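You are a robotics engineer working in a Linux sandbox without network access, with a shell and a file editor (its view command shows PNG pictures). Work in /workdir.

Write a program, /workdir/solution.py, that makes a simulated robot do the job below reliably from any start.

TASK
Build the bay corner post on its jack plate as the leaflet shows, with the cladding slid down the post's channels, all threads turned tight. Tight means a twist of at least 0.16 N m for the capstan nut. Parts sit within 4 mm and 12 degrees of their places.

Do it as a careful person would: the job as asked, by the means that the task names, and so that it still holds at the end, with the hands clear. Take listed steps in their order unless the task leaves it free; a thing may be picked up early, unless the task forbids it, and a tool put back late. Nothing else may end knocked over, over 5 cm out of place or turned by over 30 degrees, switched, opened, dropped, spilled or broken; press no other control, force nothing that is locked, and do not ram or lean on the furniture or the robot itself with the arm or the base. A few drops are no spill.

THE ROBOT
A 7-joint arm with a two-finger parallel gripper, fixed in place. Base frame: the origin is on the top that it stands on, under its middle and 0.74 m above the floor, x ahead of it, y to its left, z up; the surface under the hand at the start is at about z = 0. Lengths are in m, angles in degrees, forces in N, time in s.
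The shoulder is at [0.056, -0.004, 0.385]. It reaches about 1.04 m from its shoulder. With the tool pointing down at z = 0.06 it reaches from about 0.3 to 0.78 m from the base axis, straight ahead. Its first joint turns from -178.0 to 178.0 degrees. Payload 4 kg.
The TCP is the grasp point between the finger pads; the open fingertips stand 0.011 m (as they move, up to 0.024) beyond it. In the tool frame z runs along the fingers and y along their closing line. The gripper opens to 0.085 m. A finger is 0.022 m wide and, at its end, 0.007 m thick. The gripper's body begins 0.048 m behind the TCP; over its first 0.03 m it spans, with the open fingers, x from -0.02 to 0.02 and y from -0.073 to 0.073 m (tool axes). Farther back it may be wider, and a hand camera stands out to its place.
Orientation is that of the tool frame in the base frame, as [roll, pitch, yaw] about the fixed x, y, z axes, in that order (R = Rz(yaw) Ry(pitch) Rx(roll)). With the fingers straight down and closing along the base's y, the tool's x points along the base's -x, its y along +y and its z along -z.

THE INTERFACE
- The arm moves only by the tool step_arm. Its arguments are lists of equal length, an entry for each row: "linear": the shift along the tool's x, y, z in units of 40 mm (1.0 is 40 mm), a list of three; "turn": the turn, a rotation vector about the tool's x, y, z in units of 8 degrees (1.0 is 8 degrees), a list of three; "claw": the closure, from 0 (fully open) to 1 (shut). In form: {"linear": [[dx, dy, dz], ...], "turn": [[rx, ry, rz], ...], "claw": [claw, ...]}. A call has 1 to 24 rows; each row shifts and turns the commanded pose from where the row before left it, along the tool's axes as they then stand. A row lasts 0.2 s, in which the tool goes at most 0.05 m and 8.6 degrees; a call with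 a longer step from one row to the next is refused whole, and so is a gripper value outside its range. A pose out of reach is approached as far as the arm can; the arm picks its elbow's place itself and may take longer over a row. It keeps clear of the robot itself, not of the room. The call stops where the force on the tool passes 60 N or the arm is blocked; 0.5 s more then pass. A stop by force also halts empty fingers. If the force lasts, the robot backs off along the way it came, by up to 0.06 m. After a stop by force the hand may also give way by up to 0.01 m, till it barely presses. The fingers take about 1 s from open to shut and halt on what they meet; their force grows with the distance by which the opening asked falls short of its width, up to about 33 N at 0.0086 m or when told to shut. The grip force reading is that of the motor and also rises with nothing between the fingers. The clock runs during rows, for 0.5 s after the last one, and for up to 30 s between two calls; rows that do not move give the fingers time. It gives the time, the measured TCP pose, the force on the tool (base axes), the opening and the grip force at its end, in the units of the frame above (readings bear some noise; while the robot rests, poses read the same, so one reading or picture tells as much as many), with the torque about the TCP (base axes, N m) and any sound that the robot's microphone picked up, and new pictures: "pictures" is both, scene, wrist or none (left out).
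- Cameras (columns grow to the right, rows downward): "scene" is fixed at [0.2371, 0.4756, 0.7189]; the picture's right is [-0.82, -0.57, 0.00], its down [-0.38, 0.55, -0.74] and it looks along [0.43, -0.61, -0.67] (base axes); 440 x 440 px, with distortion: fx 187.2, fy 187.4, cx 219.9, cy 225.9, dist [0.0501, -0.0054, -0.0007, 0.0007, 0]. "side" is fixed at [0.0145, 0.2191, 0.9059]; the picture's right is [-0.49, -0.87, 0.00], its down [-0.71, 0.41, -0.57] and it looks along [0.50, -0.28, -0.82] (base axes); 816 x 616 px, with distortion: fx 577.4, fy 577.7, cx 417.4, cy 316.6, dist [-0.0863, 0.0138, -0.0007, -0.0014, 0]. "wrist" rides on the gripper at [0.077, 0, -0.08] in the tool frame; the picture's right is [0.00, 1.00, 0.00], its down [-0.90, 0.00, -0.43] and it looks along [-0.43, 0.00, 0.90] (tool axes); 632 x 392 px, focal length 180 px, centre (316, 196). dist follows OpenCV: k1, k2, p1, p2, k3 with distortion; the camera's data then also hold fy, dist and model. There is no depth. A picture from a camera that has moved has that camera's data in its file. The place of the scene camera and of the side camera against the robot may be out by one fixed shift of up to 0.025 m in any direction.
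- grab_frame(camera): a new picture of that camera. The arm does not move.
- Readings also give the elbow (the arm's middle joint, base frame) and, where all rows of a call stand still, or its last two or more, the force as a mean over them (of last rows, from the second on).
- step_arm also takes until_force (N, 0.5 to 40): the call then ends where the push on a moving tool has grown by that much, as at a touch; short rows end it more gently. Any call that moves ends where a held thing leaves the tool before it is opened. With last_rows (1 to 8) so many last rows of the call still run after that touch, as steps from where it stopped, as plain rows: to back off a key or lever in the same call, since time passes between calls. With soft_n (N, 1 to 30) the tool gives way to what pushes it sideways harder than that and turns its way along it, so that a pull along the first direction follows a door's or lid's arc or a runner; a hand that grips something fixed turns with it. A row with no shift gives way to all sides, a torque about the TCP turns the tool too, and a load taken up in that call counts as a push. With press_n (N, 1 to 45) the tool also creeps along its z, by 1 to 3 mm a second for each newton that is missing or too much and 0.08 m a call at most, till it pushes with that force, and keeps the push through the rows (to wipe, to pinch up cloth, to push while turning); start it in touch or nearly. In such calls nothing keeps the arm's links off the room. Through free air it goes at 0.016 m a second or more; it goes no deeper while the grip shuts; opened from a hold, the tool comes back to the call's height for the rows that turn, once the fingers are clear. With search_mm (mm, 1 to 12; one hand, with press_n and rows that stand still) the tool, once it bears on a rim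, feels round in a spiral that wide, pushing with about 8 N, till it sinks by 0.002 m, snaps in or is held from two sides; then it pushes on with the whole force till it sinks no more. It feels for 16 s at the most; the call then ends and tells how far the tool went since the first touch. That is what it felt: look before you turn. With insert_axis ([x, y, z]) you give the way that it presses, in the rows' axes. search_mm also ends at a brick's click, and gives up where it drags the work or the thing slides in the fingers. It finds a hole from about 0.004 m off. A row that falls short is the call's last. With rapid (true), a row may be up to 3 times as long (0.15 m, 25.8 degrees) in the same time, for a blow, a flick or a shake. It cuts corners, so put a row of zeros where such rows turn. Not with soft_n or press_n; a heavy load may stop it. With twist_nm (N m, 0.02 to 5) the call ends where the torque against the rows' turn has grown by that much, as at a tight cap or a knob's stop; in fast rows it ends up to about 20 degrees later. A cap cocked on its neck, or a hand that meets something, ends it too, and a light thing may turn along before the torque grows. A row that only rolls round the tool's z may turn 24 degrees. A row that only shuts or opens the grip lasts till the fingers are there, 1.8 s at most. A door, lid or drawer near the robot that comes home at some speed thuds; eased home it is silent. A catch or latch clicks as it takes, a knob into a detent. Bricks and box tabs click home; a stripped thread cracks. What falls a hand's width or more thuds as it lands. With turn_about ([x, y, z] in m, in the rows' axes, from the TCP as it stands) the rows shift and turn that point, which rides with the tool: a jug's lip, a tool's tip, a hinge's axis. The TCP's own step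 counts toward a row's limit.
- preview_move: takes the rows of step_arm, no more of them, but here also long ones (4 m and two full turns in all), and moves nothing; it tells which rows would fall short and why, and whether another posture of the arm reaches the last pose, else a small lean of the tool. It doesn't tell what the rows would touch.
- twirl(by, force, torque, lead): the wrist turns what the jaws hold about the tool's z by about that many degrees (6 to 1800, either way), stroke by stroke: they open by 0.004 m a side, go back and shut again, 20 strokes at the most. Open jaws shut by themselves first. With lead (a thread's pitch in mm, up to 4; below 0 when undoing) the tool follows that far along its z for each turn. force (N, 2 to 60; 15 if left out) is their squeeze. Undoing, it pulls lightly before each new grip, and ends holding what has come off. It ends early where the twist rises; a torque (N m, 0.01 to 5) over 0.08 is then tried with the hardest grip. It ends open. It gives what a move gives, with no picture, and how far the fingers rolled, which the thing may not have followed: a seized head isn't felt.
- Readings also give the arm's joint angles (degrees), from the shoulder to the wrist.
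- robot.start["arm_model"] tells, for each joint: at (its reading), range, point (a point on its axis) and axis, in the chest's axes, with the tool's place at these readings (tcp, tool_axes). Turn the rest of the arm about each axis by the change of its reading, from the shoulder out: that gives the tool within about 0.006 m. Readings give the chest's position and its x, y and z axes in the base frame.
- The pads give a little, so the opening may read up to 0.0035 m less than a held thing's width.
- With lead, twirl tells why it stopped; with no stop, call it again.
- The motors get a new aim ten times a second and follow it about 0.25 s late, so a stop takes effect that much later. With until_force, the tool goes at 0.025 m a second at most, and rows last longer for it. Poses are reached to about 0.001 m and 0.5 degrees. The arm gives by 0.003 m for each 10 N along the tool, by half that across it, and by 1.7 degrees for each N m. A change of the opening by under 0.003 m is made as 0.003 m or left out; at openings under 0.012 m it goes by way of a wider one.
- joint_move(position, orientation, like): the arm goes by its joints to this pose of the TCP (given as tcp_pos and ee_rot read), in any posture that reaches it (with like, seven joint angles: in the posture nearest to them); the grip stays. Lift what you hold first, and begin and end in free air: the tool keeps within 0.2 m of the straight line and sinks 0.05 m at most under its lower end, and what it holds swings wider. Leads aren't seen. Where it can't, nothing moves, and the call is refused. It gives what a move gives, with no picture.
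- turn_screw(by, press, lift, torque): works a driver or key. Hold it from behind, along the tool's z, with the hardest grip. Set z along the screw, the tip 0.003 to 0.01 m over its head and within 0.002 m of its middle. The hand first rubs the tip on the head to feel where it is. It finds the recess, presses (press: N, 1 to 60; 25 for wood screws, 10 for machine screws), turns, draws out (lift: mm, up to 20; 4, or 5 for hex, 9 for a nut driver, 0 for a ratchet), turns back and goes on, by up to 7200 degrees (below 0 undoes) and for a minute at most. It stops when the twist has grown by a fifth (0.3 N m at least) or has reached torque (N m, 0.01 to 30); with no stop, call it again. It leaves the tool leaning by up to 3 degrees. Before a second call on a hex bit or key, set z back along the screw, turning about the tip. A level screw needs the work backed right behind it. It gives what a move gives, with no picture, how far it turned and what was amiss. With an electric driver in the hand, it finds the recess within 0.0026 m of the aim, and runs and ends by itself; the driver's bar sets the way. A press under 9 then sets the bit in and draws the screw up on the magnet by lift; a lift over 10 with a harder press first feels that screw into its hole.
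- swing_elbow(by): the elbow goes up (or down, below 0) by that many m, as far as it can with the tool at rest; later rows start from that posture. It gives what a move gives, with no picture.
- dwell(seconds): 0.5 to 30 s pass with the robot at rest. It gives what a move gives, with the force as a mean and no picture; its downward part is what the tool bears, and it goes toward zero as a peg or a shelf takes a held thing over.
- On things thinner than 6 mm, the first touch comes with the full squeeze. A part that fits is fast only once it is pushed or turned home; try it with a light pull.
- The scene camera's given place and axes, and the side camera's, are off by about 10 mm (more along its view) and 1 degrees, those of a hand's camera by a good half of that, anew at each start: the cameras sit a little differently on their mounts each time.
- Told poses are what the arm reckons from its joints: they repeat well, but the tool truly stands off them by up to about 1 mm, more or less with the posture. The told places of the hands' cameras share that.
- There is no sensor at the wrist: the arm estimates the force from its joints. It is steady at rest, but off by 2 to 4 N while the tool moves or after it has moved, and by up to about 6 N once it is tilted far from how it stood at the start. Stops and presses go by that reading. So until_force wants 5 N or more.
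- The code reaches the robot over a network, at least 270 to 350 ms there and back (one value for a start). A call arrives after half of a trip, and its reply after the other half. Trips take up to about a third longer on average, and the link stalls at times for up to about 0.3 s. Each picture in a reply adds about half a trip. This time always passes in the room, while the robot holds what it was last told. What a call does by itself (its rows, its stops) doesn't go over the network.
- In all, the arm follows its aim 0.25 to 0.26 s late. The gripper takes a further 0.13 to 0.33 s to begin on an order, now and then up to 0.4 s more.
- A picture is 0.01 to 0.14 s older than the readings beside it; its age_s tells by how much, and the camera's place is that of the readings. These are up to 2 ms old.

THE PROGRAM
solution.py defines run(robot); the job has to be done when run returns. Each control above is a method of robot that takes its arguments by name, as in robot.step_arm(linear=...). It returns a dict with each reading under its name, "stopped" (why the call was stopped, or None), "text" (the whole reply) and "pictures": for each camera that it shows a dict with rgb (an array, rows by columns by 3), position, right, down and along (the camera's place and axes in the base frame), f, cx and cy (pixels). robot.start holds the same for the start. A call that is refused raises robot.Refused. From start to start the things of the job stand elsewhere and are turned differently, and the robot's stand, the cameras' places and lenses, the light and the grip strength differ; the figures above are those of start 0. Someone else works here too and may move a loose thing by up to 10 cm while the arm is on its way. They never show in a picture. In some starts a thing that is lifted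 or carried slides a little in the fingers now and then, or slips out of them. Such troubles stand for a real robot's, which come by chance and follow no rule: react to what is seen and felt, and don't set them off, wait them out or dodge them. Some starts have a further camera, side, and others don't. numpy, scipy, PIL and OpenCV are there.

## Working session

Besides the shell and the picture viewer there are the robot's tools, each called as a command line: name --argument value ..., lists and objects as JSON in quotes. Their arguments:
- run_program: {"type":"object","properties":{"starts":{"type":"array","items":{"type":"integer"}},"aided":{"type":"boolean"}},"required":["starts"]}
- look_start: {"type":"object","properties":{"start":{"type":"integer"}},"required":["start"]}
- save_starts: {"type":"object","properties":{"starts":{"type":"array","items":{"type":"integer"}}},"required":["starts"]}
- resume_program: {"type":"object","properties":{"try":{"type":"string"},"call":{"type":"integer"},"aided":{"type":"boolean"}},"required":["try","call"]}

Start 0 reads:
time: 0.0
tcp_pos: [0.376, -0.3487, 0.2899]
ee_rot: [-180.0, 0.0, 179.9]
wrist_force: [0.0, 0.0, 0.0]
wrist_torque: [0.0, 0.0, 0.0]
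finger_gap: 0.0852
grasp_force: 0.0
joint angles: [-44.5, 28.0, 5.1, 91.9, -2.8, 60.2, -129.6]
elbow: [0.1968, -0.1431, 0.7559]
chest position: [-0.0001, 0.0, 0.3848]
chest axes: [[1.0, -0.0002, 0.0], [0.0002, 1.0, 0.0], [0.0, 0.0, 1.0]]
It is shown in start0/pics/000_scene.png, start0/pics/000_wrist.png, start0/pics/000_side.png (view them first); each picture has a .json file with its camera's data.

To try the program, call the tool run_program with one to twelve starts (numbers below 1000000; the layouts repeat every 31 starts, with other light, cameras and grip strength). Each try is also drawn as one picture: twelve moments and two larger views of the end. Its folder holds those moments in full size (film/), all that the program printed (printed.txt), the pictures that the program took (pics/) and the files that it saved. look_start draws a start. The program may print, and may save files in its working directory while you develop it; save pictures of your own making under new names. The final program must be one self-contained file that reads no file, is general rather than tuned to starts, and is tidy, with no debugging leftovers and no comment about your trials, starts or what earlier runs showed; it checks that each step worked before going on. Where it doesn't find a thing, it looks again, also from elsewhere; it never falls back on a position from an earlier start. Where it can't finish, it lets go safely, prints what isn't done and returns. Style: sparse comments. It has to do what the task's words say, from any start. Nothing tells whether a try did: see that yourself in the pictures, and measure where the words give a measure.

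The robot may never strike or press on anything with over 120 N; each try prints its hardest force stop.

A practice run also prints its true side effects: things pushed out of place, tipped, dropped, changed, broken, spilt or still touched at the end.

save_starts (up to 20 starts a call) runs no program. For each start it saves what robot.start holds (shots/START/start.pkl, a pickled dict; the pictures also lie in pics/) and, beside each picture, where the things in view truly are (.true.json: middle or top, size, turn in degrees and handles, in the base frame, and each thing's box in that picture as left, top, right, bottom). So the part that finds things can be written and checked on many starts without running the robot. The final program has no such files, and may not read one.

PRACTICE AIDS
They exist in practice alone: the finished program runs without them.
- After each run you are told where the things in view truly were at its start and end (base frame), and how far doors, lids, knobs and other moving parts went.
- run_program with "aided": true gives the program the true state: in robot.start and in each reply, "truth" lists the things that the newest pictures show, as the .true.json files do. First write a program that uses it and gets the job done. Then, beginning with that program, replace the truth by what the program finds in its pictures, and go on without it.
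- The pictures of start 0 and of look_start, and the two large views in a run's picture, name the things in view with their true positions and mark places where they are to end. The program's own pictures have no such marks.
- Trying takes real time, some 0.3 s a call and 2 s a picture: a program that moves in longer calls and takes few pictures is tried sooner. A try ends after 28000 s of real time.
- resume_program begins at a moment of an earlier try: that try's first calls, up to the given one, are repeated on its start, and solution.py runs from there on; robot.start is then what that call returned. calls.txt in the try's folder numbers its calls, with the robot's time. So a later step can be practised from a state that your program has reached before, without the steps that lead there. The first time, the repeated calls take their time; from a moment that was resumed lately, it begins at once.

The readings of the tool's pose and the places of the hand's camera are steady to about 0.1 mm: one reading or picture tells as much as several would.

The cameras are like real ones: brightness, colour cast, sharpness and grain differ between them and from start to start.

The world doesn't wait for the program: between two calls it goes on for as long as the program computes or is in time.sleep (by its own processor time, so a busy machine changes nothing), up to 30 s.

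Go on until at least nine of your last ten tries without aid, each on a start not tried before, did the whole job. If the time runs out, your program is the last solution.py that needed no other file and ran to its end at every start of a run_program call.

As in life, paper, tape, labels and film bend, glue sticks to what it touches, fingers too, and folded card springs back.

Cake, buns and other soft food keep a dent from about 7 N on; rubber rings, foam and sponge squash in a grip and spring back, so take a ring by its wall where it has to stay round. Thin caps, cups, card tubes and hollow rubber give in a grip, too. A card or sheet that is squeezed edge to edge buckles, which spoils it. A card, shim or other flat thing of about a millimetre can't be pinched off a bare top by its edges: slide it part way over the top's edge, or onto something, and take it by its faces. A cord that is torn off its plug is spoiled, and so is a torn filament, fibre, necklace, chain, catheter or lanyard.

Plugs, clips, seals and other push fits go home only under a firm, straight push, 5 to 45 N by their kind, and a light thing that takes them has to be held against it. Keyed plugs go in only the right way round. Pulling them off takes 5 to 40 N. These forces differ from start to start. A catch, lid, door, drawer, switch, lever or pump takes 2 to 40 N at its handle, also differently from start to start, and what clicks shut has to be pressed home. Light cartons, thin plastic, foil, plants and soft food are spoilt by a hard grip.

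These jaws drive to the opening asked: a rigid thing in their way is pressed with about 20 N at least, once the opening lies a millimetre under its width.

```bash
cd /workdir; ls -laR . | head -50; cat start0/pics/*.json; nproc; free -g; python3 -V
```

```text
.:
total 16
drwxr-xr-x  4 agent agent 4096 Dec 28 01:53 .
drwxr-xr-x 22 root  root  4096 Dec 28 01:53 ..
drwxr-xr-x  2 agent agent 4096 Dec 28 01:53 pics
drwxr-xr-x  3 agent agent 4096 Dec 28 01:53 start0

./pics:
total 8
drwxr-xr-x 2 agent agent 4096 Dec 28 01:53 .
drwxr-xr-x 4 agent agent 4096 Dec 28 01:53 ..

./start0:
total 12
drwxr-xr-x 3 agent agent 4096 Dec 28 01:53 .
drwxr-xr-x 4 agent agent 4096 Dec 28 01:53 ..
drwxr-xr-x 2 agent agent 4096 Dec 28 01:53 pics

./start0/pics:
total 1268
drwxr-xr-x 2 agent agent   4096 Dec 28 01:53 .
drwxr-xr-x 3 agent agent   4096 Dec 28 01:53 ..
-rw-r--r-- 1 agent agent    276 Jan  1  1970 000_scene.json
-rw-r--r-- 1 agent agent 331185 Jan  1  1970 000_scene.png
-rw-r--r-- 1 agent agent    279 Jan  1  1970 000_side.json
-rw-r--r-- 1 agent agent 594657 Jan  1  1970 000_side.png
-rw-r--r-- 1 agent agent    196 Jan  1  1970 000_wrist.json
-rw-r--r-- 1 agent agent 344522 Jan  1  1970 000_wrist.png
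{"position": [0.2371, 0.4756, 0.7189], "right": [-0.8192, -0.5735, 0.0], "down": [-0.384, 0.5485, -0.7428], "along": [0.426, -0.6085, -0.6696], "f": 187.2, "cx": 219.9, "cy": 225.9, "fy": 187.4, "dist": [0.0501, -0.0054, -0.0007, 0.0007, 0], "model": "radial", "age_s": 0.069}{"position": [0.0145, 0.2191, 0.9059], "right": [-0.4944, -0.8692, 0.0], "down": [-0.7126, 0.4054, -0.5726], "along": [0.4977, -0.2831, -0.8198], "f": 577.4, "cx": 417.4, "cy": 316.6, "fy": 577.7, "dist": [-0.0863, 0.0138, -0.0007, -0.0014, 0], "model": "radial", "age_s": 0.092}{"position": [0.2994, -0.3486, 0.3704], "right": [0.0001, 1.0, 0.0005], "down": [0.9031, -0.0004, 0.4293], "along": [0.4293, 0.0003, -0.9031], "f": 180.4, "cx": 316.0, "cy": 196.0, "age_s": 0.033}2
               total        used        free      shared  buff/cache   available
Mem:               3           0           3           0           0           3
Swap:              0           0           0
Python 3.13.15
```

View /workdir/start0/pics/000_scene.png

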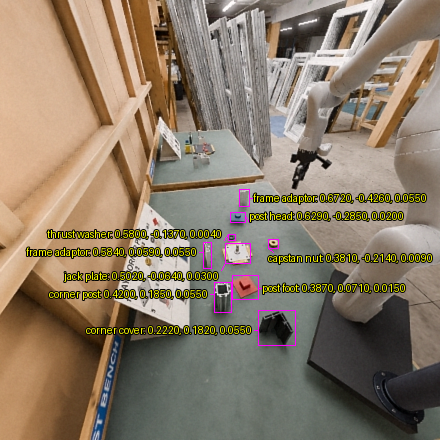

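View /workdir/start0/pics/000_wrist.png

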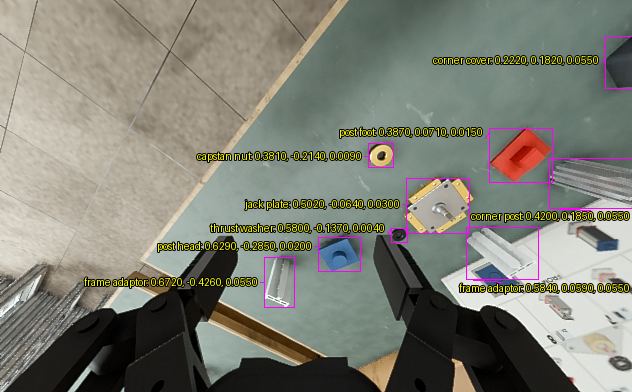

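View /workdir/start0/pics/000_side.png

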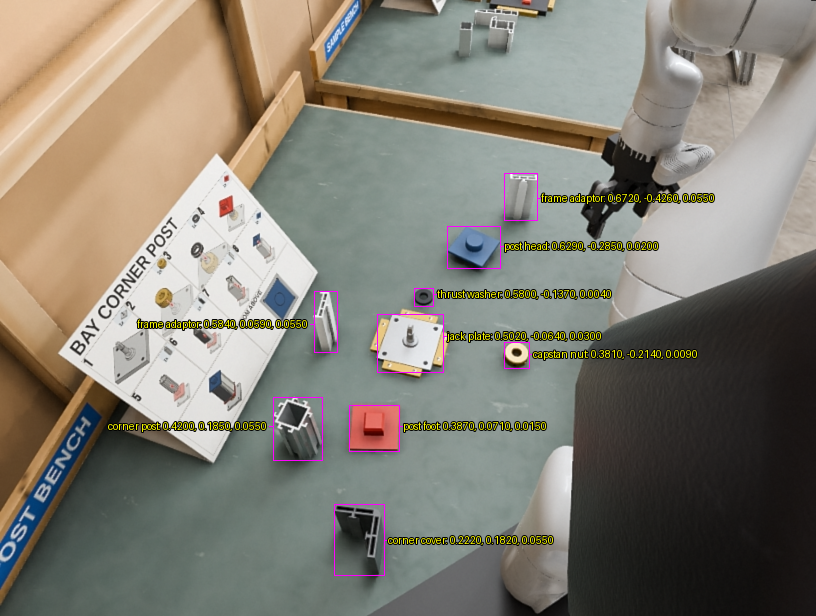

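save_starts --starts '[0,1,2,3,4,5,6,7,8,9,10,11,12,13,14,15,16,17,18,19]'

```text
shots/0: start.pkl, pics/000_scene.true.json, pics/000_wrist.true.json, pics/000_side.true.json
shots/1: start.pkl, pics/000_scene.true.json, pics/000_wrist.true.json, pics/000_side.true.json
shots/2: start.pkl, pics/000_scene.true.json, pics/000_wrist.true.json, pics/000_side.true.json
shots/3: start.pkl, pics/000_scene.true.json, pics/000_wrist.true.json, pics/000_side.true.json
shots/4: start.pkl, pics/000_scene.true.json, pics/000_wrist.true.json, pics/000_side.true.json
shots/5: start.pkl, pics/000_scene.true.json, pics/000_wrist.true.json, pics/000_side.true.json
shots/6: start.pkl, pics/000_scene.true.json, pics/000_wrist.true.json, pics/000_side.true.json
shots/7: start.pkl, pics/000_scene.true.json, pics/000_wrist.true.json, pics/000_side.true.json
shots/8: start.pkl, pics/000_scene.true.json, pics/000_wrist.true.json, pics/000_side.true.json
shots/9: start.pkl, pics/000_scene.true.json, pics/000_wrist.true.json, pics/000_side.true.json
shots/10: start.pkl, pics/000_scene.true.json, pics/000_wrist.true.json, pics/000_side.true.json
shots/11: start.pkl, pics/000_scene.true.json, pics/000_wrist.true.json, pics/000_side.true.json
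shots/12: start.pkl, pics/000_scene.true.json, pics/000_wrist.true.json, pics/000_side.true.json
shots/13: start.pkl, pics/000_scene.true.json, pics/000_wrist.true.json, pics/000_side.true.json
shots/14: start.pkl, pics/000_scene.true.json, pics/000_wrist.true.json, pics/000_side.true.json
shots/15: start.pkl, pics/000_scene.true.json, pics/000_wrist.true.json, pics/000_side.true.json
shots/16: start.pkl, pics/000_scene.true.json, pics/000_wrist.true.json, pics/000_side.true.json
shots/17: start.pkl, pics/000_scene.true.json, pics/000_wrist.true.json, pics/000_side.true.json
shots/18: start.pkl, pics/000_scene.true.json, pics/000_wrist.true.json, pics/000_side.true.json
shots/19: start.pkl, pics/000_scene.true.json, pics/000_wrist.true.json, pics/000_side.true.json
```

look_start --start 1

```text
time: 0.0
tcp_pos: [0.3463, 0.2829, 0.2861]
ee_rot: [180.0, 0.0, 180.0]
wrist_force: [0.0, 0.0, 0.0]
wrist_torque: [0.0, 0.0, 0.0]
finger_gap: 0.0851
grasp_force: 0.1
joint angles: [37.9, 20.9, -8.7, 104.9, 3.8, 54.5, 131.8]
elbow: [0.1811, 0.0879, 0.778]
chest position: [-0.0001, 0.0002, 0.3846]
chest axes: [[1.0, 0.0, 0.0], [0.0, 1.0, 0.0], [0.0, 0.0, 1.0]]
pictures: runs/002_start1/pics/000_scene.png, runs/002_start1/pics/000_wrist.png, runs/002_start1/pics/000_side.png
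```

```bash
cd /workdir; ls -la shots/0 shots/0/pics; cat shots/0/pics/000_side.true.json; python3 -c "
import pickle
d=pickle.load(open('shots/0/start.pkl','rb'))
for k,v in d.items():
    if k!='pictures': print(k,v)
for k,v in d['pictures'].items(): print(k,{a:(b if a!='rgb' else b.shape) for a,b in v.items()})
"; pip list 2>/dev/null
```

```text
shots/0:
total 2784
drwxr-xr-x  3 agent agent    4096 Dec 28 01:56 .
drwxr-xr-x 22 agent agent    4096 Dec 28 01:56 ..
drwxr-xr-x  2 agent agent    4096 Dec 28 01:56 pics
-rw-r--r--  1 agent agent 2835280 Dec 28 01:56 start.pkl

shots/0/pics:
total 1276
drwxr-xr-x 2 agent agent   4096 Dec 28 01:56 .
drwxr-xr-x 3 agent agent   4096 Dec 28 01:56 ..
-rw-r--r-- 1 agent agent    276 Jan  1  1970 000_scene.json
-rw-r--r-- 1 agent agent 323994 Jan  1  1970 000_scene.png
-rw-r--r-- 1 agent agent   1546 Jan  1  1970 000_scene.true.json
-rw-r--r-- 1 agent agent    279 Jan  1  1970 000_side.json
-rw-r--r-- 1 agent agent 608265 Jan  1  1970 000_side.png
-rw-r--r-- 1 agent agent   1546 Jan  1  1970 000_side.true.json
-rw-r--r-- 1 agent agent    196 Jan  1  1970 000_wrist.json
-rw-r--r-- 1 agent agent 334164 Jan  1  1970 000_wrist.png
-rw-r--r-- 1 agent agent   1544 Jan  1  1970 000_wrist.true.json
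{"time_s": 0.0, "things": [{"name": "thrust washer", "centre": [0.58, -0.137, 0.004], "size": [0.036, 0.036, 0.008], "yaw": 87.0, "tilt": 0, "foot_top_z": [0.0, 0.008], "box": [414, 288, 433, 306]}, {"name": "post foot", "centre": [0.387, 0.071, 0.015], "size": [0.08, 0.08, 0.03], "yaw": -31.0, "tilt": 0, "foot_top_z": [0.0, 0.03], "box": [349, 405, 399, 451]}, {"name": "corner post", "centre": [0.42, 0.185, 0.055], "size": [0.054, 0.054, 0.11], "yaw": 130.0, "tilt": 0, "foot_top_z": [0.0, 0.11], "box": [273, 397, 322, 460]}, {"name": "frame adaptor", "centre": [0.584, 0.059, 0.055], "size": [0.022, 0.054, 0.11], "yaw": 53.0, "tilt": 0, "foot_top_z": [0.0, 0.11], "box": [314, 291, 337, 352]}, {"name": "frame adaptor", "centre": [0.672, -0.426, 0.055], "size": [0.022, 0.054, 0.11], "yaw": -35.0, "tilt": 0, "foot_top_z": [0.0, 0.11], "box": [504, 173, 537, 220]}, {"name": "corner cover", "centre": [0.222, 0.182, 0.055], "size": [0.065, 0.065, 0.11], "yaw": -127.0, "tilt": 0, "foot_top_z": [0.0, 0.11], "box": [334, 504, 384, 575]}, {"name": "post head", "centre": [0.629, -0.285, 0.02], "size": [0.08, 0.08, 0.04], "yaw": 28.0, "tilt": 0, "foot_top_z": [0.0, 0.04], "box": [447, 226, 500, 268]}, {"name": "capstan nut", "centre": [0.381, -0.214, 0.009], "size": [0.044, 0.044, 0.018], "yaw": 77.0, "tilt": 0, "foot_top_z": [0.0, 0.018], "box": [504, 342, 529, 368]}, {"name": "jack plate", "centre": [0.502, -0.064, 0.03], "size": [0.1, 0.1, 0.059], "yaw": -45.0, "tilt": 0, "foot_top_z": [0.0, 0.059], "box": [377, 314, 443, 372]}]}stopped None
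text time: 0.0
tcp_pos: [0.376, -0.3487, 0.2899]
ee_rot: [-180.0, 0.0, 179.9]
wrist_force: [0.0, 0.0, 0.0]
wrist_torque: [0.0, 0.0, 0.0]
finger_gap: 0.0852
grasp_force: 0.0
joint angles: [-44.5, 28.0, 5.1, 91.9, -2.8, 60.2, -129.6]
elbow: [0.1968, -0.1431, 0.7559]
chest position: [-0.0001, 0.0, 0.3848]
chest axes: [[1.0, -0.0002, 0.0], [0.0002, 1.0, 0.0], [0.0, 0.0, 1.0]]
time 0.0
tcp_pos [0.376, -0.3487, 0.2899]
ee_rot [-180.0, 0.0, 179.9]
wrist_force [0.0, 0.0, 0.0]
wrist_torque [0.0, 0.0, 0.0]
finger_gap 0.0852
grasp_force 0.0
joint angles [-44.5, 28.0, 5.1, 91.9, -2.8, 60.2, -129.6]
elbow [0.1968, -0.1431, 0.7559]
chest position [-0.0001, 0.0, 0.3848]
chest axes [[1.0, -0.0002, 0.0], [0.0002, 1.0, 0.0], [0.0, 0.0, 1.0]]
arm_model {'at': [-44.54, 28.03, 5.13, 91.93, -2.78, 60.2, -129.6], 'range': [[-175.0, 175.0], [-126.0, 126.0], [-175.0, 175.0], [2.0, 145.0], [-175.0, 175.0], [-117.0, 117.0], [-175.0, 175.0]], 'point': [[0.06, 0.0, -0.1283], [0.0562, -0.0038, 0.0], [0.1222, -0.0777, 0.1857], [0.1975, -0.1429, 0.3712], [0.3175, -0.2781, 0.2672], [0.3761, -0.3488, 0.2145], [0.3762, -0.3486, 0.0471]], 'axis': [[0.0, 0.0, 1.0], [0.7014, 0.7128, 0.0], [-0.3349, 0.3296, -0.8827], [0.7548, 0.6546, -0.042], [-0.5524, 0.6689, 0.4975], [0.771, 0.6368, 0.0001], [0.0003, -0.0005, 1.0]], 'slides': [False, False, False, False, False, False, False], 'tcp': [0.3761, -0.3486, -0.095], 'tool_axes': [[-1.0, 0.0008, 0.0003], [0.0008, 1.0, 0.0005], [-0.0003, 0.0005, -1.0]]}
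scene {'position': array([0.2371, 0.4756, 0.7189]), 'right': array([-0.8192, -0.5735,  0.    ]), 'down': array([-0.384 ,  0.5485, -0.7428]), 'along': array([ 0.426 , -0.6085, -0.6696]), 'f': 187.2, 'cx': 219.9, 'cy': 225.9, 'fy': 187.4, 'dist': array([ 0.0501, -0.0054, -0.0007,  0.0007,  0.    ]), 'model': 'radial', 'age_s': 0.069, 'rgb': (440, 440, 3)}
wrist {'position': array([ 0.2994, -0.3486,  0.3704]), 'right': array([1.e-04, 1.e+00, 5.e-04]), 'down': array([ 9.031e-01, -4.000e-04,  4.293e-01]), 'along': array([ 4.293e-01,  3.000e-04, -9.031e-01]), 'f': 180.4, 'cx': 316.0, 'cy': 196.0, 'age_s': 0.033, 'rgb': (392, 632, 3)}
side {'position': array([0.0145, 0.2191, 0.9059]), 'right': array([-0.4944, -0.8692,  0.    ]), 'down': array([-0.7126,  0.4054, -0.5726]), 'along': array([ 0.4977, -0.2831, -0.8198]), 'f': 577.4, 'cx': 417.4, 'cy': 316.6, 'fy': 577.7, 'dist': array([-0.0863,  0.0138, -0.0007, -0.0014,  0.    ]), 'model': 'radial', 'age_s': 0.092, 'rgb': (616, 816, 3)}
```

View /workdir/runs/002_start1/pics/000_side.png

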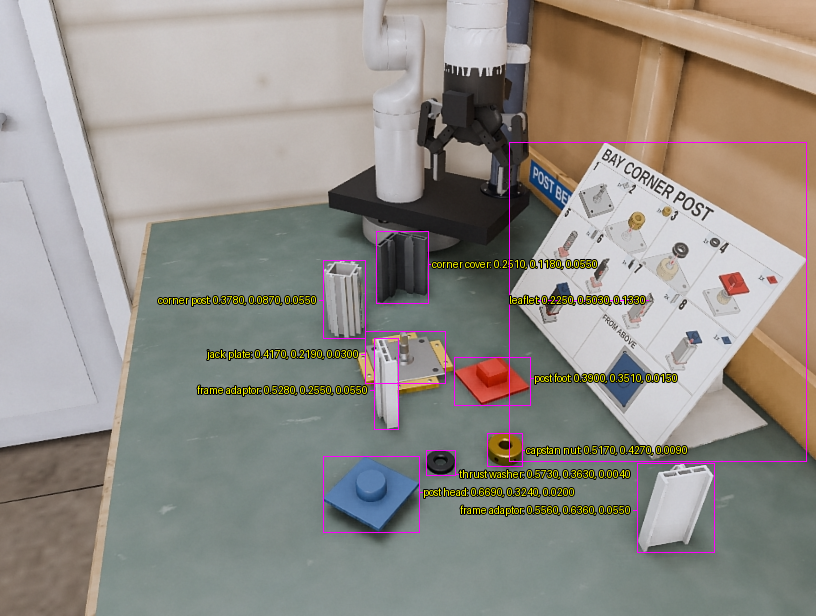

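View /workdir/runs/002_start1/pics/000_scene.png

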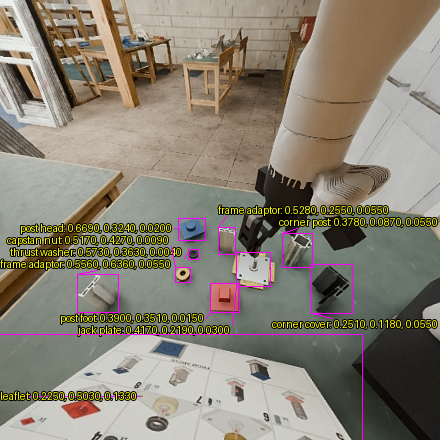

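save_starts --starts '[20,21,22,23,24,25,26,27,28,29,30,31,32,33,34,35,36,37,38,39]'

```text
shots/20: start.pkl, pics/000_scene.true.json, pics/000_wrist.true.json, pics/000_side.true.json
shots/21: start.pkl, pics/000_scene.true.json, pics/000_wrist.true.json, pics/000_side.true.json
shots/22: start.pkl, pics/000_scene.true.json, pics/000_wrist.true.json, pics/000_side.true.json
shots/23: start.pkl, pics/000_scene.true.json, pics/000_wrist.true.json, pics/000_side.true.json
shots/24: start.pkl, pics/000_scene.true.json, pics/000_wrist.true.json, pics/000_side.true.json
shots/25: start.pkl, pics/000_scene.true.json, pics/000_wrist.true.json, pics/000_side.true.json
shots/26: start.pkl, pics/000_scene.true.json, pics/000_wrist.true.json, pics/000_side.true.json
shots/27: start.pkl, pics/000_scene.true.json, pics/000_wrist.true.json, pics/000_side.true.json
shots/28: start.pkl, pics/000_scene.true.json, pics/000_wrist.true.json, pics/000_side.true.json
shots/29: start.pkl, pics/000_scene.true.json, pics/000_wrist.true.json, pics/000_side.true.json
shots/30: start.pkl, pics/000_scene.true.json, pics/000_wrist.true.json, pics/000_side.true.json
shots/31: start.pkl, pics/000_scene.true.json, pics/000_wrist.true.json, pics/000_side.true.json
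shots/32: start.pkl, pics/000_scene.true.json, pics/000_wrist.true.json, pics/000_side.true.json
shots/33: start.pkl, pics/000_scene.true.json, pics/000_wrist.true.json, pics/000_side.true.json
shots/34: start.pkl, pics/000_scene.true.json, pics/000_wrist.true.json, pics/000_side.true.json
shots/35: start.pkl, pics/000_scene.true.json, pics/000_wrist.true.json, pics/000_side.true.json
shots/36: start.pkl, pics/000_scene.true.json, pics/000_wrist.true.json, pics/000_side.true.json
shots/37: start.pkl, pics/000_scene.true.json, pics/000_wrist.true.json, pics/000_side.true.json
shots/38: start.pkl, pics/000_scene.true.json, pics/000_wrist.true.json, pics/000_side.true.json
shots/39: start.pkl, pics/000_scene.true.json, pics/000_wrist.true.json, pics/000_side.true.json
```

```bash
cd /workdir; mkdir -p dev; cat > dev/ov.py <<'E'
import pickle,json,glob,numpy as np,cv2,os
for s in range(40):
    d=pickle.load(open(f'shots/{s}/start.pkl','rb'))
    th={}
    for f in glob.glob(f'shots/{s}/pics/*.true.json'):
        for t in json.load(open(f))['things']:
            th[(t['name'],tuple(t['centre']))]=t
    print(s,d['tcp_pos'],d['ee_rot'],{k:(v['rgb'].shape[:2],round(v['f']),np.round(v['position'],2).tolist()) for k,v in d['pictures'].items()})
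    for k,t in sorted(th.items()):
        print('     ',t['name'],t['centre'],t['size'],t['yaw'],t['tilt'],'r=%.2f'%np.hypot(*t['centre'][:2]))
E
python3 dev/ov.py > dev/ov.txt; head -150 dev/ov.txt
```

```text
0 [0.376, -0.3487, 0.2899] [-180.0, 0.0, 179.9] {'scene': ((440, 440), 187, [0.24, 0.48, 0.72]), 'wrist': ((392, 632), 180, [0.3, -0.35, 0.37]), 'side': ((616, 816), 577, [0.01, 0.22, 0.91])}
      capstan nut [0.381, -0.214, 0.009] [0.044, 0.044, 0.018] 77.0 0 r=0.44
      corner cover [0.222, 0.182, 0.055] [0.065, 0.065, 0.11] -127.0 0 r=0.29
      corner post [0.42, 0.185, 0.055] [0.054, 0.054, 0.11] 130.0 0 r=0.46
      frame adaptor [0.584, 0.059, 0.055] [0.022, 0.054, 0.11] 53.0 0 r=0.59
      frame adaptor [0.672, -0.426, 0.055] [0.022, 0.054, 0.11] -35.0 0 r=0.80
      jack plate [0.502, -0.064, 0.03] [0.1, 0.1, 0.059] -45.0 0 r=0.51
      post foot [0.387, 0.071, 0.015] [0.08, 0.08, 0.03] -31.0 0 r=0.39
      post head [0.629, -0.285, 0.02] [0.08, 0.08, 0.04] 28.0 0 r=0.69
      thrust washer [0.58, -0.137, 0.004] [0.036, 0.036, 0.008] 87.0 0 r=0.60
1 [0.3463, 0.2829, 0.2861] [180.0, 0.0, 180.0] {'scene': ((440, 440), 181, [0.24, 0.49, 0.56]), 'wrist': ((392, 632), 180, [0.27, 0.28, 0.37]), 'side': ((616, 816), 655, [1.11, 0.64, 0.61])}
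      capstan nut [0.517, 0.427, 0.009] [0.044, 0.044, 0.018] 175.0 0 r=0.67
      corner cover [0.251, 0.118, 0.055] [0.065, 0.065, 0.11] -177.0 0 r=0.28
      corner post [0.378, 0.087, 0.055] [0.054, 0.054, 0.11] -164.0 0 r=0.39
      frame adaptor [0.528, 0.255, 0.055] [0.022, 0.054, 0.11] 134.0 0 r=0.59
      frame adaptor [0.556, 0.636, 0.055] [0.022, 0.054, 0.11] 39.0 0 r=0.84
      jack plate [0.417, 0.219, 0.03] [0.1, 0.1, 0.059] 45.0 0 r=0.47
      leaflet [0.225, 0.503, 0.133] [0.42, 0.193, 0.265] 48.0 0 r=0.55
      post foot [0.39, 0.351, 0.015] [0.08, 0.08, 0.03] -125.0 0 r=0.52
      post head [0.669, 0.324, 0.02] [0.08, 0.08, 0.04] 176.0 0 r=0.74
      thrust washer [0.573, 0.363, 0.004] [0.036, 0.036, 0.008] -162.0 0 r=0.68
2 [0.5385, -0.0759, 0.3234] [180.0, 0.0, 180.0] {'scene': ((440, 440), 191, [0.24, -0.62, 0.72]), 'wrist': ((392, 632), 180, [0.46, -0.08, 0.4]), 'side': ((616, 816), 765, [0.8, -1.06, 0.88])}
      capstan nut [0.892, -0.166, 0.009] [0.044, 0.044, 0.018] 91.0 0 r=0.91
      corner cover [0.332, 0.234, 0.055] [0.065, 0.065, 0.11] 43.0 0 r=0.41
      corner post [0.438, 0.213, 0.055] [0.054, 0.054, 0.11] 8.0 0 r=0.49
      frame adaptor [0.471, -0.192, 0.055] [0.022, 0.054, 0.11] 58.0 0 r=0.51
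      frame adaptor [0.548, 0.112, 0.055] [0.022, 0.054, 0.11] 32.0 0 r=0.56
      jack plate [0.502, -0.064, 0.03] [0.1, 0.1, 0.059] -45.0 0 r=0.51
      leaflet [0.729, 0.151, 0.133] [0.42, 0.193, 0.265] -42.0 0 r=0.74
      post foot [0.36, 0.062, 0.015] [0.08, 0.08, 0.03] 45.0 0 r=0.37
      post head [0.697, -0.315, 0.02] [0.08, 0.08, 0.04] 52.0 0 r=0.76
      thrust washer [0.602, -0.11, 0.004] [0.036, 0.036, 0.008] 166.0 0 r=0.61
3 [0.3324, 0.2607, 0.267] [-180.0, 0.0, -180.0] {'scene': ((440, 440), 186, [0.38, -0.47, 0.72]), 'wrist': ((392, 632), 180, [0.26, 0.26, 0.35]), 'side': ((616, 816), 765, [-0.1, 0.83, 1.13])}
      capstan nut [0.175, -0.092, 0.009] [0.044, 0.044, 0.018] 28.0 0 r=0.20
      corner cover [0.125, 0.424, 0.055] [0.065, 0.065, 0.11] -79.0 0 r=0.44
      corner post [0.374, 0.594, 0.055] [0.054, 0.054, 0.11] -83.0 0 r=0.70
      frame adaptor [0.447, -0.129, 0.055] [0.022, 0.054, 0.11] -121.0 0 r=0.47
      frame adaptor [0.453, 0.081, 0.055] [0.022, 0.054, 0.11] -93.0 0 r=0.46
      jack plate [0.31, 0.2, 0.03] [0.1, 0.1, 0.059] -90.0 0 r=0.37
      leaflet [0.625, 0.22, 0.133] [0.42, 0.193, 0.265] -88.0 0 r=0.66
      post foot [0.381, 0.335, 0.015] [0.08, 0.08, 0.03] 79.0 0 r=0.51
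      post head [0.327, -0.127, 0.02] [0.08, 0.08, 0.04] 92.0 0 r=0.35
      thrust washer [0.38, 0.066, 0.004] [0.036, 0.036, 0.008] -4.0 0 r=0.39
4 [0.5374, -0.0822, 0.2914] [180.0, 0.0, -179.9] {'scene': ((440, 440), 198, [0.07, -0.62, 0.57]), 'wrist': ((392, 632), 180, [0.46, -0.08, 0.37]), 'side': ((616, 816), 666, [0.77, 0.68, 0.72])}
      capstan nut [0.587, 0.205, 0.009] [0.044, 0.044, 0.018] -120.0 0 r=0.62
      corner cover [0.704, 0.133, 0.055] [0.065, 0.065, 0.11] -43.0 0 r=0.72
      corner post [0.76, 0.23, 0.055] [0.054, 0.054, 0.11] -127.0 0 r=0.79
      frame adaptor [0.462, -0.039, 0.055] [0.022, 0.054, 0.11] 3.0 0 r=0.46
      frame adaptor [0.539, -0.133, 0.055] [0.022, 0.054, 0.11] 76.0 0 r=0.56
      jack plate [0.537, 0.099, 0.03] [0.1, 0.1, 0.059] -135.0 0 r=0.55
      leaflet [0.795, -0.109, 0.133] [0.42, 0.193, 0.265] -136.0 0 r=0.80
      post foot [0.616, -0.039, 0.015] [0.08, 0.08, 0.03] 23.0 0 r=0.62
      post head [0.301, -0.043, 0.02] [0.08, 0.08, 0.04] -175.0 0 r=0.30
      thrust washer [0.441, 0.23, 0.004] [0.036, 0.036, 0.008] -21.0 0 r=0.50
5 [0.5235, 0.1474, 0.2683] [-180.0, 0.1, 179.9] {'scene': ((440, 440), 184, [0.23, -0.62, 0.56]), 'wrist': ((392, 632), 180, [0.45, 0.15, 0.35]), 'side': ((616, 816), 765, [0.59, -1.03, 0.98])}
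      capstan nut [0.814, -0.151, 0.009] [0.044, 0.044, 0.018] -163.0 0 r=0.83
      corner cover [0.579, 0.033, 0.055] [0.065, 0.065, 0.11] 81.0 0 r=0.58
      corner post [0.436, 0.217, 0.055] [0.054, 0.054, 0.11] 74.0 0 r=0.49
      frame adaptor [0.632, -0.2, 0.055] [0.022, 0.054, 0.11] -94.0 0 r=0.66
      frame adaptor [0.733, -0.072, 0.055] [0.022, 0.054, 0.11] -87.0 0 r=0.74
      jack plate [0.502, -0.064, 0.03] [0.1, 0.1, 0.059] -45.0 0 r=0.51
      leaflet [0.766, 0.113, 0.133] [0.42, 0.193, 0.265] -45.0 0 r=0.77
      post foot [0.391, -0.131, 0.015] [0.08, 0.08, 0.03] 170.0 0 r=0.41
      post head [0.629, -0.388, 0.02] [0.08, 0.08, 0.04] 38.0 0 r=0.74
      thrust washer [0.594, -0.141, 0.004] [0.036, 0.036, 0.008] -136.0 0 r=0.61
6 [0.5066, 0.1863, 0.2549] [-180.0, 0.0, 179.9] {'scene': ((440, 440), 176, [0.23, 0.64, 0.71]), 'wrist': ((392, 632), 180, [0.43, 0.19, 0.34]), 'side': ((616, 816), 688, [0.64, 0.82, 0.78])}
      capstan nut [0.504, 0.122, 0.009] [0.044, 0.044, 0.018] 108.0 0 r=0.52
      corner cover [0.84, 0.398, 0.055] [0.065, 0.065, 0.11] -41.0 0 r=0.93
      corner post [0.694, 0.214, 0.055] [0.054, 0.054, 0.11] -167.0 0 r=0.73
      frame adaptor [0.485, -0.126, 0.055] [0.022, 0.054, 0.11] -116.0 0 r=0.50
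      frame adaptor [0.489, 0.023, 0.055] [0.022, 0.054, 0.11] 133.0 0 r=0.49
      jack plate [0.537, 0.24, 0.03] [0.1, 0.1, 0.059] -135.0 0 r=0.59
      leaflet [0.777, 0.029, 0.133] [0.42, 0.193, 0.265] -134.0 0 r=0.78
      post foot [0.721, 0.486, 0.015] [0.08, 0.08, 0.03] -129.0 0 r=0.87
      post head [0.38, 0.029, 0.02] [0.08, 0.08, 0.04] -55.0 0 r=0.38
      thrust washer [0.607, 0.15, 0.004] [0.036, 0.036, 0.008] -47.0 0 r=0.63
7 [0.3871, -0.3014, 0.306] [180.0, 0.0, -179.9] {'scene': ((440, 440), 223, [0.23, 0.62, 0.72]), 'wrist': ((392, 632), 180, [0.31, -0.3, 0.39]), 'side': ((616, 816), 589, [0.85, 0.68, 0.76])}
      capstan nut [0.748, 0.089, 0.009] [0.044, 0.044, 0.018] -141.0 0 r=0.75
      corner cover [0.466, 0.257, 0.055] [0.065, 0.065, 0.11] -39.0 0 r=0.53
      corner post [0.756, 0.381, 0.055] [0.054, 0.054, 0.11] -98.0 0 r=0.85
      frame adaptor [0.397, -0.174, 0.055] [0.022, 0.054, 0.11] 16.0 0 r=0.43
      frame adaptor [0.437, 0.046, 0.055] [0.022, 0.054, 0.11] -43.0 0 r=0.44
      post foot [0.65, 0.199, 0.015] [0.08, 0.08, 0.03] 24.0 0 r=0.68
      post head [0.489, -0.054, 0.02] [0.08, 0.08, 0.04] -152.0 0 r=0.49
      thrust washer [0.55, -0.129, 0.004] [0.036, 0.036, 0.008] 33.0 0 r=0.56
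8 [0.5063, 0.1986, 0.3217] [179.9, 0.1, -179.8] {'scene': ((440, 440), 181, [0.07, 0.63, 0.72]), 'wrist': ((392, 632), 180, [0.43, 0.2, 0.4]), 'side': ((616, 816), 617, [0.47, -0.43, 0.84])}
      capstan nut [0.396, 0.193, 0.009] [0.044, 0.044, 0.018] -136.0 0 r=0.44
      corner cover [0.69, 0.467, 0.055] [0.065, 0.065, 0.11] 143.0 0 r=0.83
      corner post [0.577, 0.305, 0.055] [0.054, 0.054, 0.11] -75.0 0 r=0.65
      frame adaptor [0.394, -0.04, 0.055] [0.022, 0.054, 0.11] 170.0 0 r=0.40
      frame adaptor [0.569, -0.058, 0.055] [0.022, 0.054, 0.11] -101.0 0 r=0.57
      jack plate [0.537, 0.17, 0.03] [0.1, 0.1, 0.059] -135.0 0 r=0.56
      leaflet [0.757, -0.088, 0.133] [0.42, 0.193, 0.265] -137.0 0 r=0.76
      post foot [0.483, 0.016, 0.015] [0.08, 0.08, 0.03] 94.0 0 r=0.48
      post head [0.232, -0.196, 0.02] [0.08, 0.08, 0.04] 145.0 0 r=0.30
      thrust washer [0.363, -0.115, 0.004] [0.036, 0.036, 0.008] -14.0 0 r=0.38
9 [0.4594, -0.1866, 0.3419] [180.0, 0.1, 180.0] {'scene': ((440, 440), 172, [0.23, 0.47, 0.72]), 'wrist': ((392, 632), 180, [0.38, -0.19, 0.42]), 'side': ((616, 816), 668, [0.61, 0.82, 0.62])}
      capstan nut [0.391, -0.017, 0.009] [0.044, 0.044, 0.018] -145.0 0 r=0.39
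      corner cover [0.644, 0.388, 0.055] [0.065, 0.065, 0.11] -30.0 0 r=0.75
      corner post [0.887, 0.284, 0.055] [0.054, 0.054, 0.11] -144.0 0 r=0.93
      frame adaptor [0.378, 0.085, 0.055] [0.022, 0.054, 0.11] 152.0 0 r=0.39
      frame adaptor [0.51, 0.069, 0.055] [0.022, 0.054, 0.11] -51.0 0 r=0.51
      post foot [0.684, 0.075, 0.015] [0.08, 0.08, 0.03] -56.0 0 r=0.69
      post head [0.368, -0.141, 0.02] [0.08, 0.08, 0.04] 157.0 0 r=0.39
      thrust washer [0.541, -0.094, 0.004] [0.036, 0.036, 0.008] -64.0 0 r=0.55
10 [0.3591, -0.2529, 0.3147] [-180.0, 0.1, 179.8] {'scene': ((440, 440), 174, [0.4, 0.47, 0.56]), 'wrist': ((392, 632), 180, [0.28, -0.25, 0.4]), 'side': ((616, 816), 547, [0.63, -0.54, 0.85])}
      capstan nut [0.483, -0.073, 0.009] [0.044, 0.044, 0.018] 62.0 0 r=0.49
      corner cover [0.336, 0.106, 0.055] [0.065, 0.065, 0.11] -37.0 0 r=0.35
      corner post [0.307, 0.342, 0.055] [0.054, 0.054, 0.11] -12.0 0 r=0.46
      frame adaptor [0.533, 0.03, 0.055] [0.022, 0.054, 0.11] -110.0 0 r=0.53
      frame adaptor [0.648, 0.023, 0.055] [0.022, 0.054, 0.11] -24.0 0 r=0.65
      jack plate [0.431, 0.007, 0.03] [0.1, 0.1, 0.059] -45.0 0 r=0.43
      post foot [0.505, 0.163, 0.015] [0.08, 0.08, 0.03] -141.0 0 r=0.53
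      post head [0.746, -0.224, 0.02] [0.08, 0.08, 0.04] -20.0 0 r=0.78
      thrust washer [0.622, -0.061, 0.004] [0.036, 0.036, 0.008] -125.0 0 r=0.62
11 [0.4855, -0.2438, 0.3466] [-180.0, 0.0, -180.0] {'scene': ((440, 440), 163, [0.25, 0.47, 0.57]), 'wrist': ((392, 632), 180, [0.41, -0.24, 0.43]), 'side': ((616, 816), 738, [0.7, 0.63, 0.86])}
      capstan nut [0.446, 0.106, 0.009] [0.044, 0.044, 0.018] -128.0 0 r=0.46
      corner cover [0.72, 0.149, 0.055] [0.065, 0.065, 0.11] -130.0 0 r=0.74
      corner post [0.849, 0.242, 0.055] [0.054, 0.054, 0.11] 20.0 0 r=0.88
      frame adaptor [0.635, 0.016, 0.055] [0.022, 0.054, 0.11] 31.0 0 r=0.64
      frame adaptor [0.726, 0.053, 0.055] [0.022, 0.054, 0.11] 112.0 0 r=0.73
      leaflet [0.779, -0.112, 0.133] [0.42, 0.193, 0.265] -130.0 0 r=0.79
      post foot [0.693, 0.271, 0.015] [0.08, 0.08, 0.03] -52.0 0 r=0.74
      post head [0.339, -0.007, 0.02] [0.08, 0.08, 0.04] 5.0 0 r=0.34
      thrust washer [0.431, -0.069, 0.004] [0.036, 0.036, 0.008] 155.0 0 r=0.44
12 [0.4049, 0.3624, 0.3221] [180.0, 0.0, -179.9] {'scene': ((440, 440), 191, [0.07, 0.48, 0.55]), 'wrist': ((392, 632), 180, [0.33, 0.36, 0.4]), 'side': ((616, 816), 516, [0.92, -0.03, 0.89])}
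      capstan nut [0.505, 0.265, 0.009] [0.044, 0.044, 0.018] -175.0 0 r=0.57
      corner cover [0.16, 0.188, 0.055] [0.065, 0.065, 0.11] -46.0 0 r=0.25
      corner post [0.057, 0.32, 0.055] [0.054, 0.054, 0.11] -45.0 0 r=0.33
      frame adaptor [0.517, 0.154, 0.055] [0.022, 0.054, 0.11] -121.0 0 r=0.54
      frame adaptor [0.708, 0.461, 0.055] [0.022, 0.054, 0.11] -176.0 0 r=0.84
      jack plate [0.4, 0.21, 0.03] [0.1, 0.1, 0.059] 0.0 0 r=0.45
      leaflet [0.368, 0.537, 0.133] [0.42, 0.193, 0.265] 2.0 0 r=0.65
      post foot [0.393, 0.348, 0.015] [0.08, 0.08, 0.03] 48.0 0 r=0.52
      post head [0.719, 0.265, 0.02] [0.08, 0.08, 0.04] -161.0 0 r=0.77
      thrust washer [0.7, 0.008, 0.004] [0.036, 0.036, 0.008] 127.0 0 r=0.70
13 [0.4689, -0.276, 0.3476] [-180.0, 0.2, 179.9] {'scene': ((440, 440), 185, [0.39, 0.47, 0.56]), 'wrist': ((392, 632), 180, [0.39, -0.28, 0.43]), 'side': ((616, 816), 539, [-0.2, 0.36, 0.84])}
      capstan nut [0.515, 0.077, 0.009] [0.044, 0.044, 0.018] 66.0 0 r=0.52
      corner cover [0.375, 0.311, 0.055] [0.065, 0.065, 0.11] -149.0 0 r=0.49
      corner post [0.047, 0.34, 0.055] [0.054, 0.054, 0.11] -174.0 0 r=0.34
      frame adaptor [0.325, 0.062, 0.055] [0.022, 0.054, 0.11] -21.0 0 r=0.33
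      frame adaptor [0.465, 0.136, 0.055] [0.022, 0.054, 0.11] -37.0 0 r=0.48
      post foot [0.232, 0.272, 0.015] [0.08, 0.08, 0.03] -56.0 0 r=0.36
      post head [0.489, -0.12, 0.02] [0.08, 0.08, 0.04] -166.0 0 r=0.50
      thrust washer [0.661, -0.146, 0.004] [0.036, 0.036, 0.008] 104.0 0 r=0.68
14 [0.2486, -0.419, 0.3458] [-180.0, 0.0, -180.0] {'scene': ((440, 440), 194, [0.4, -0.62, 0.56]), 'wrist': ((392, 632), 180, [0.17, -0.42, 0.43]), 'side': ((616, 816), 749, [0.58, -0.79, 0.85])}
      capstan nut [0.454, -0.27, 0.009] [0.044, 0.044, 0.018] 138.0 0 r=0.53
      corner cover [0.676, -0.129, 0.055] [0.065, 0.065, 0.11] -129.0 0 r=0.69
      corner post [0.521, -0.086, 0.055] [0.054, 0.054, 0.11] 175.0 0 r=0.53
      frame adaptor [0.699, -0.237, 0.055] [0.022, 0.054, 0.11] -35.0 0 r=0.74
```

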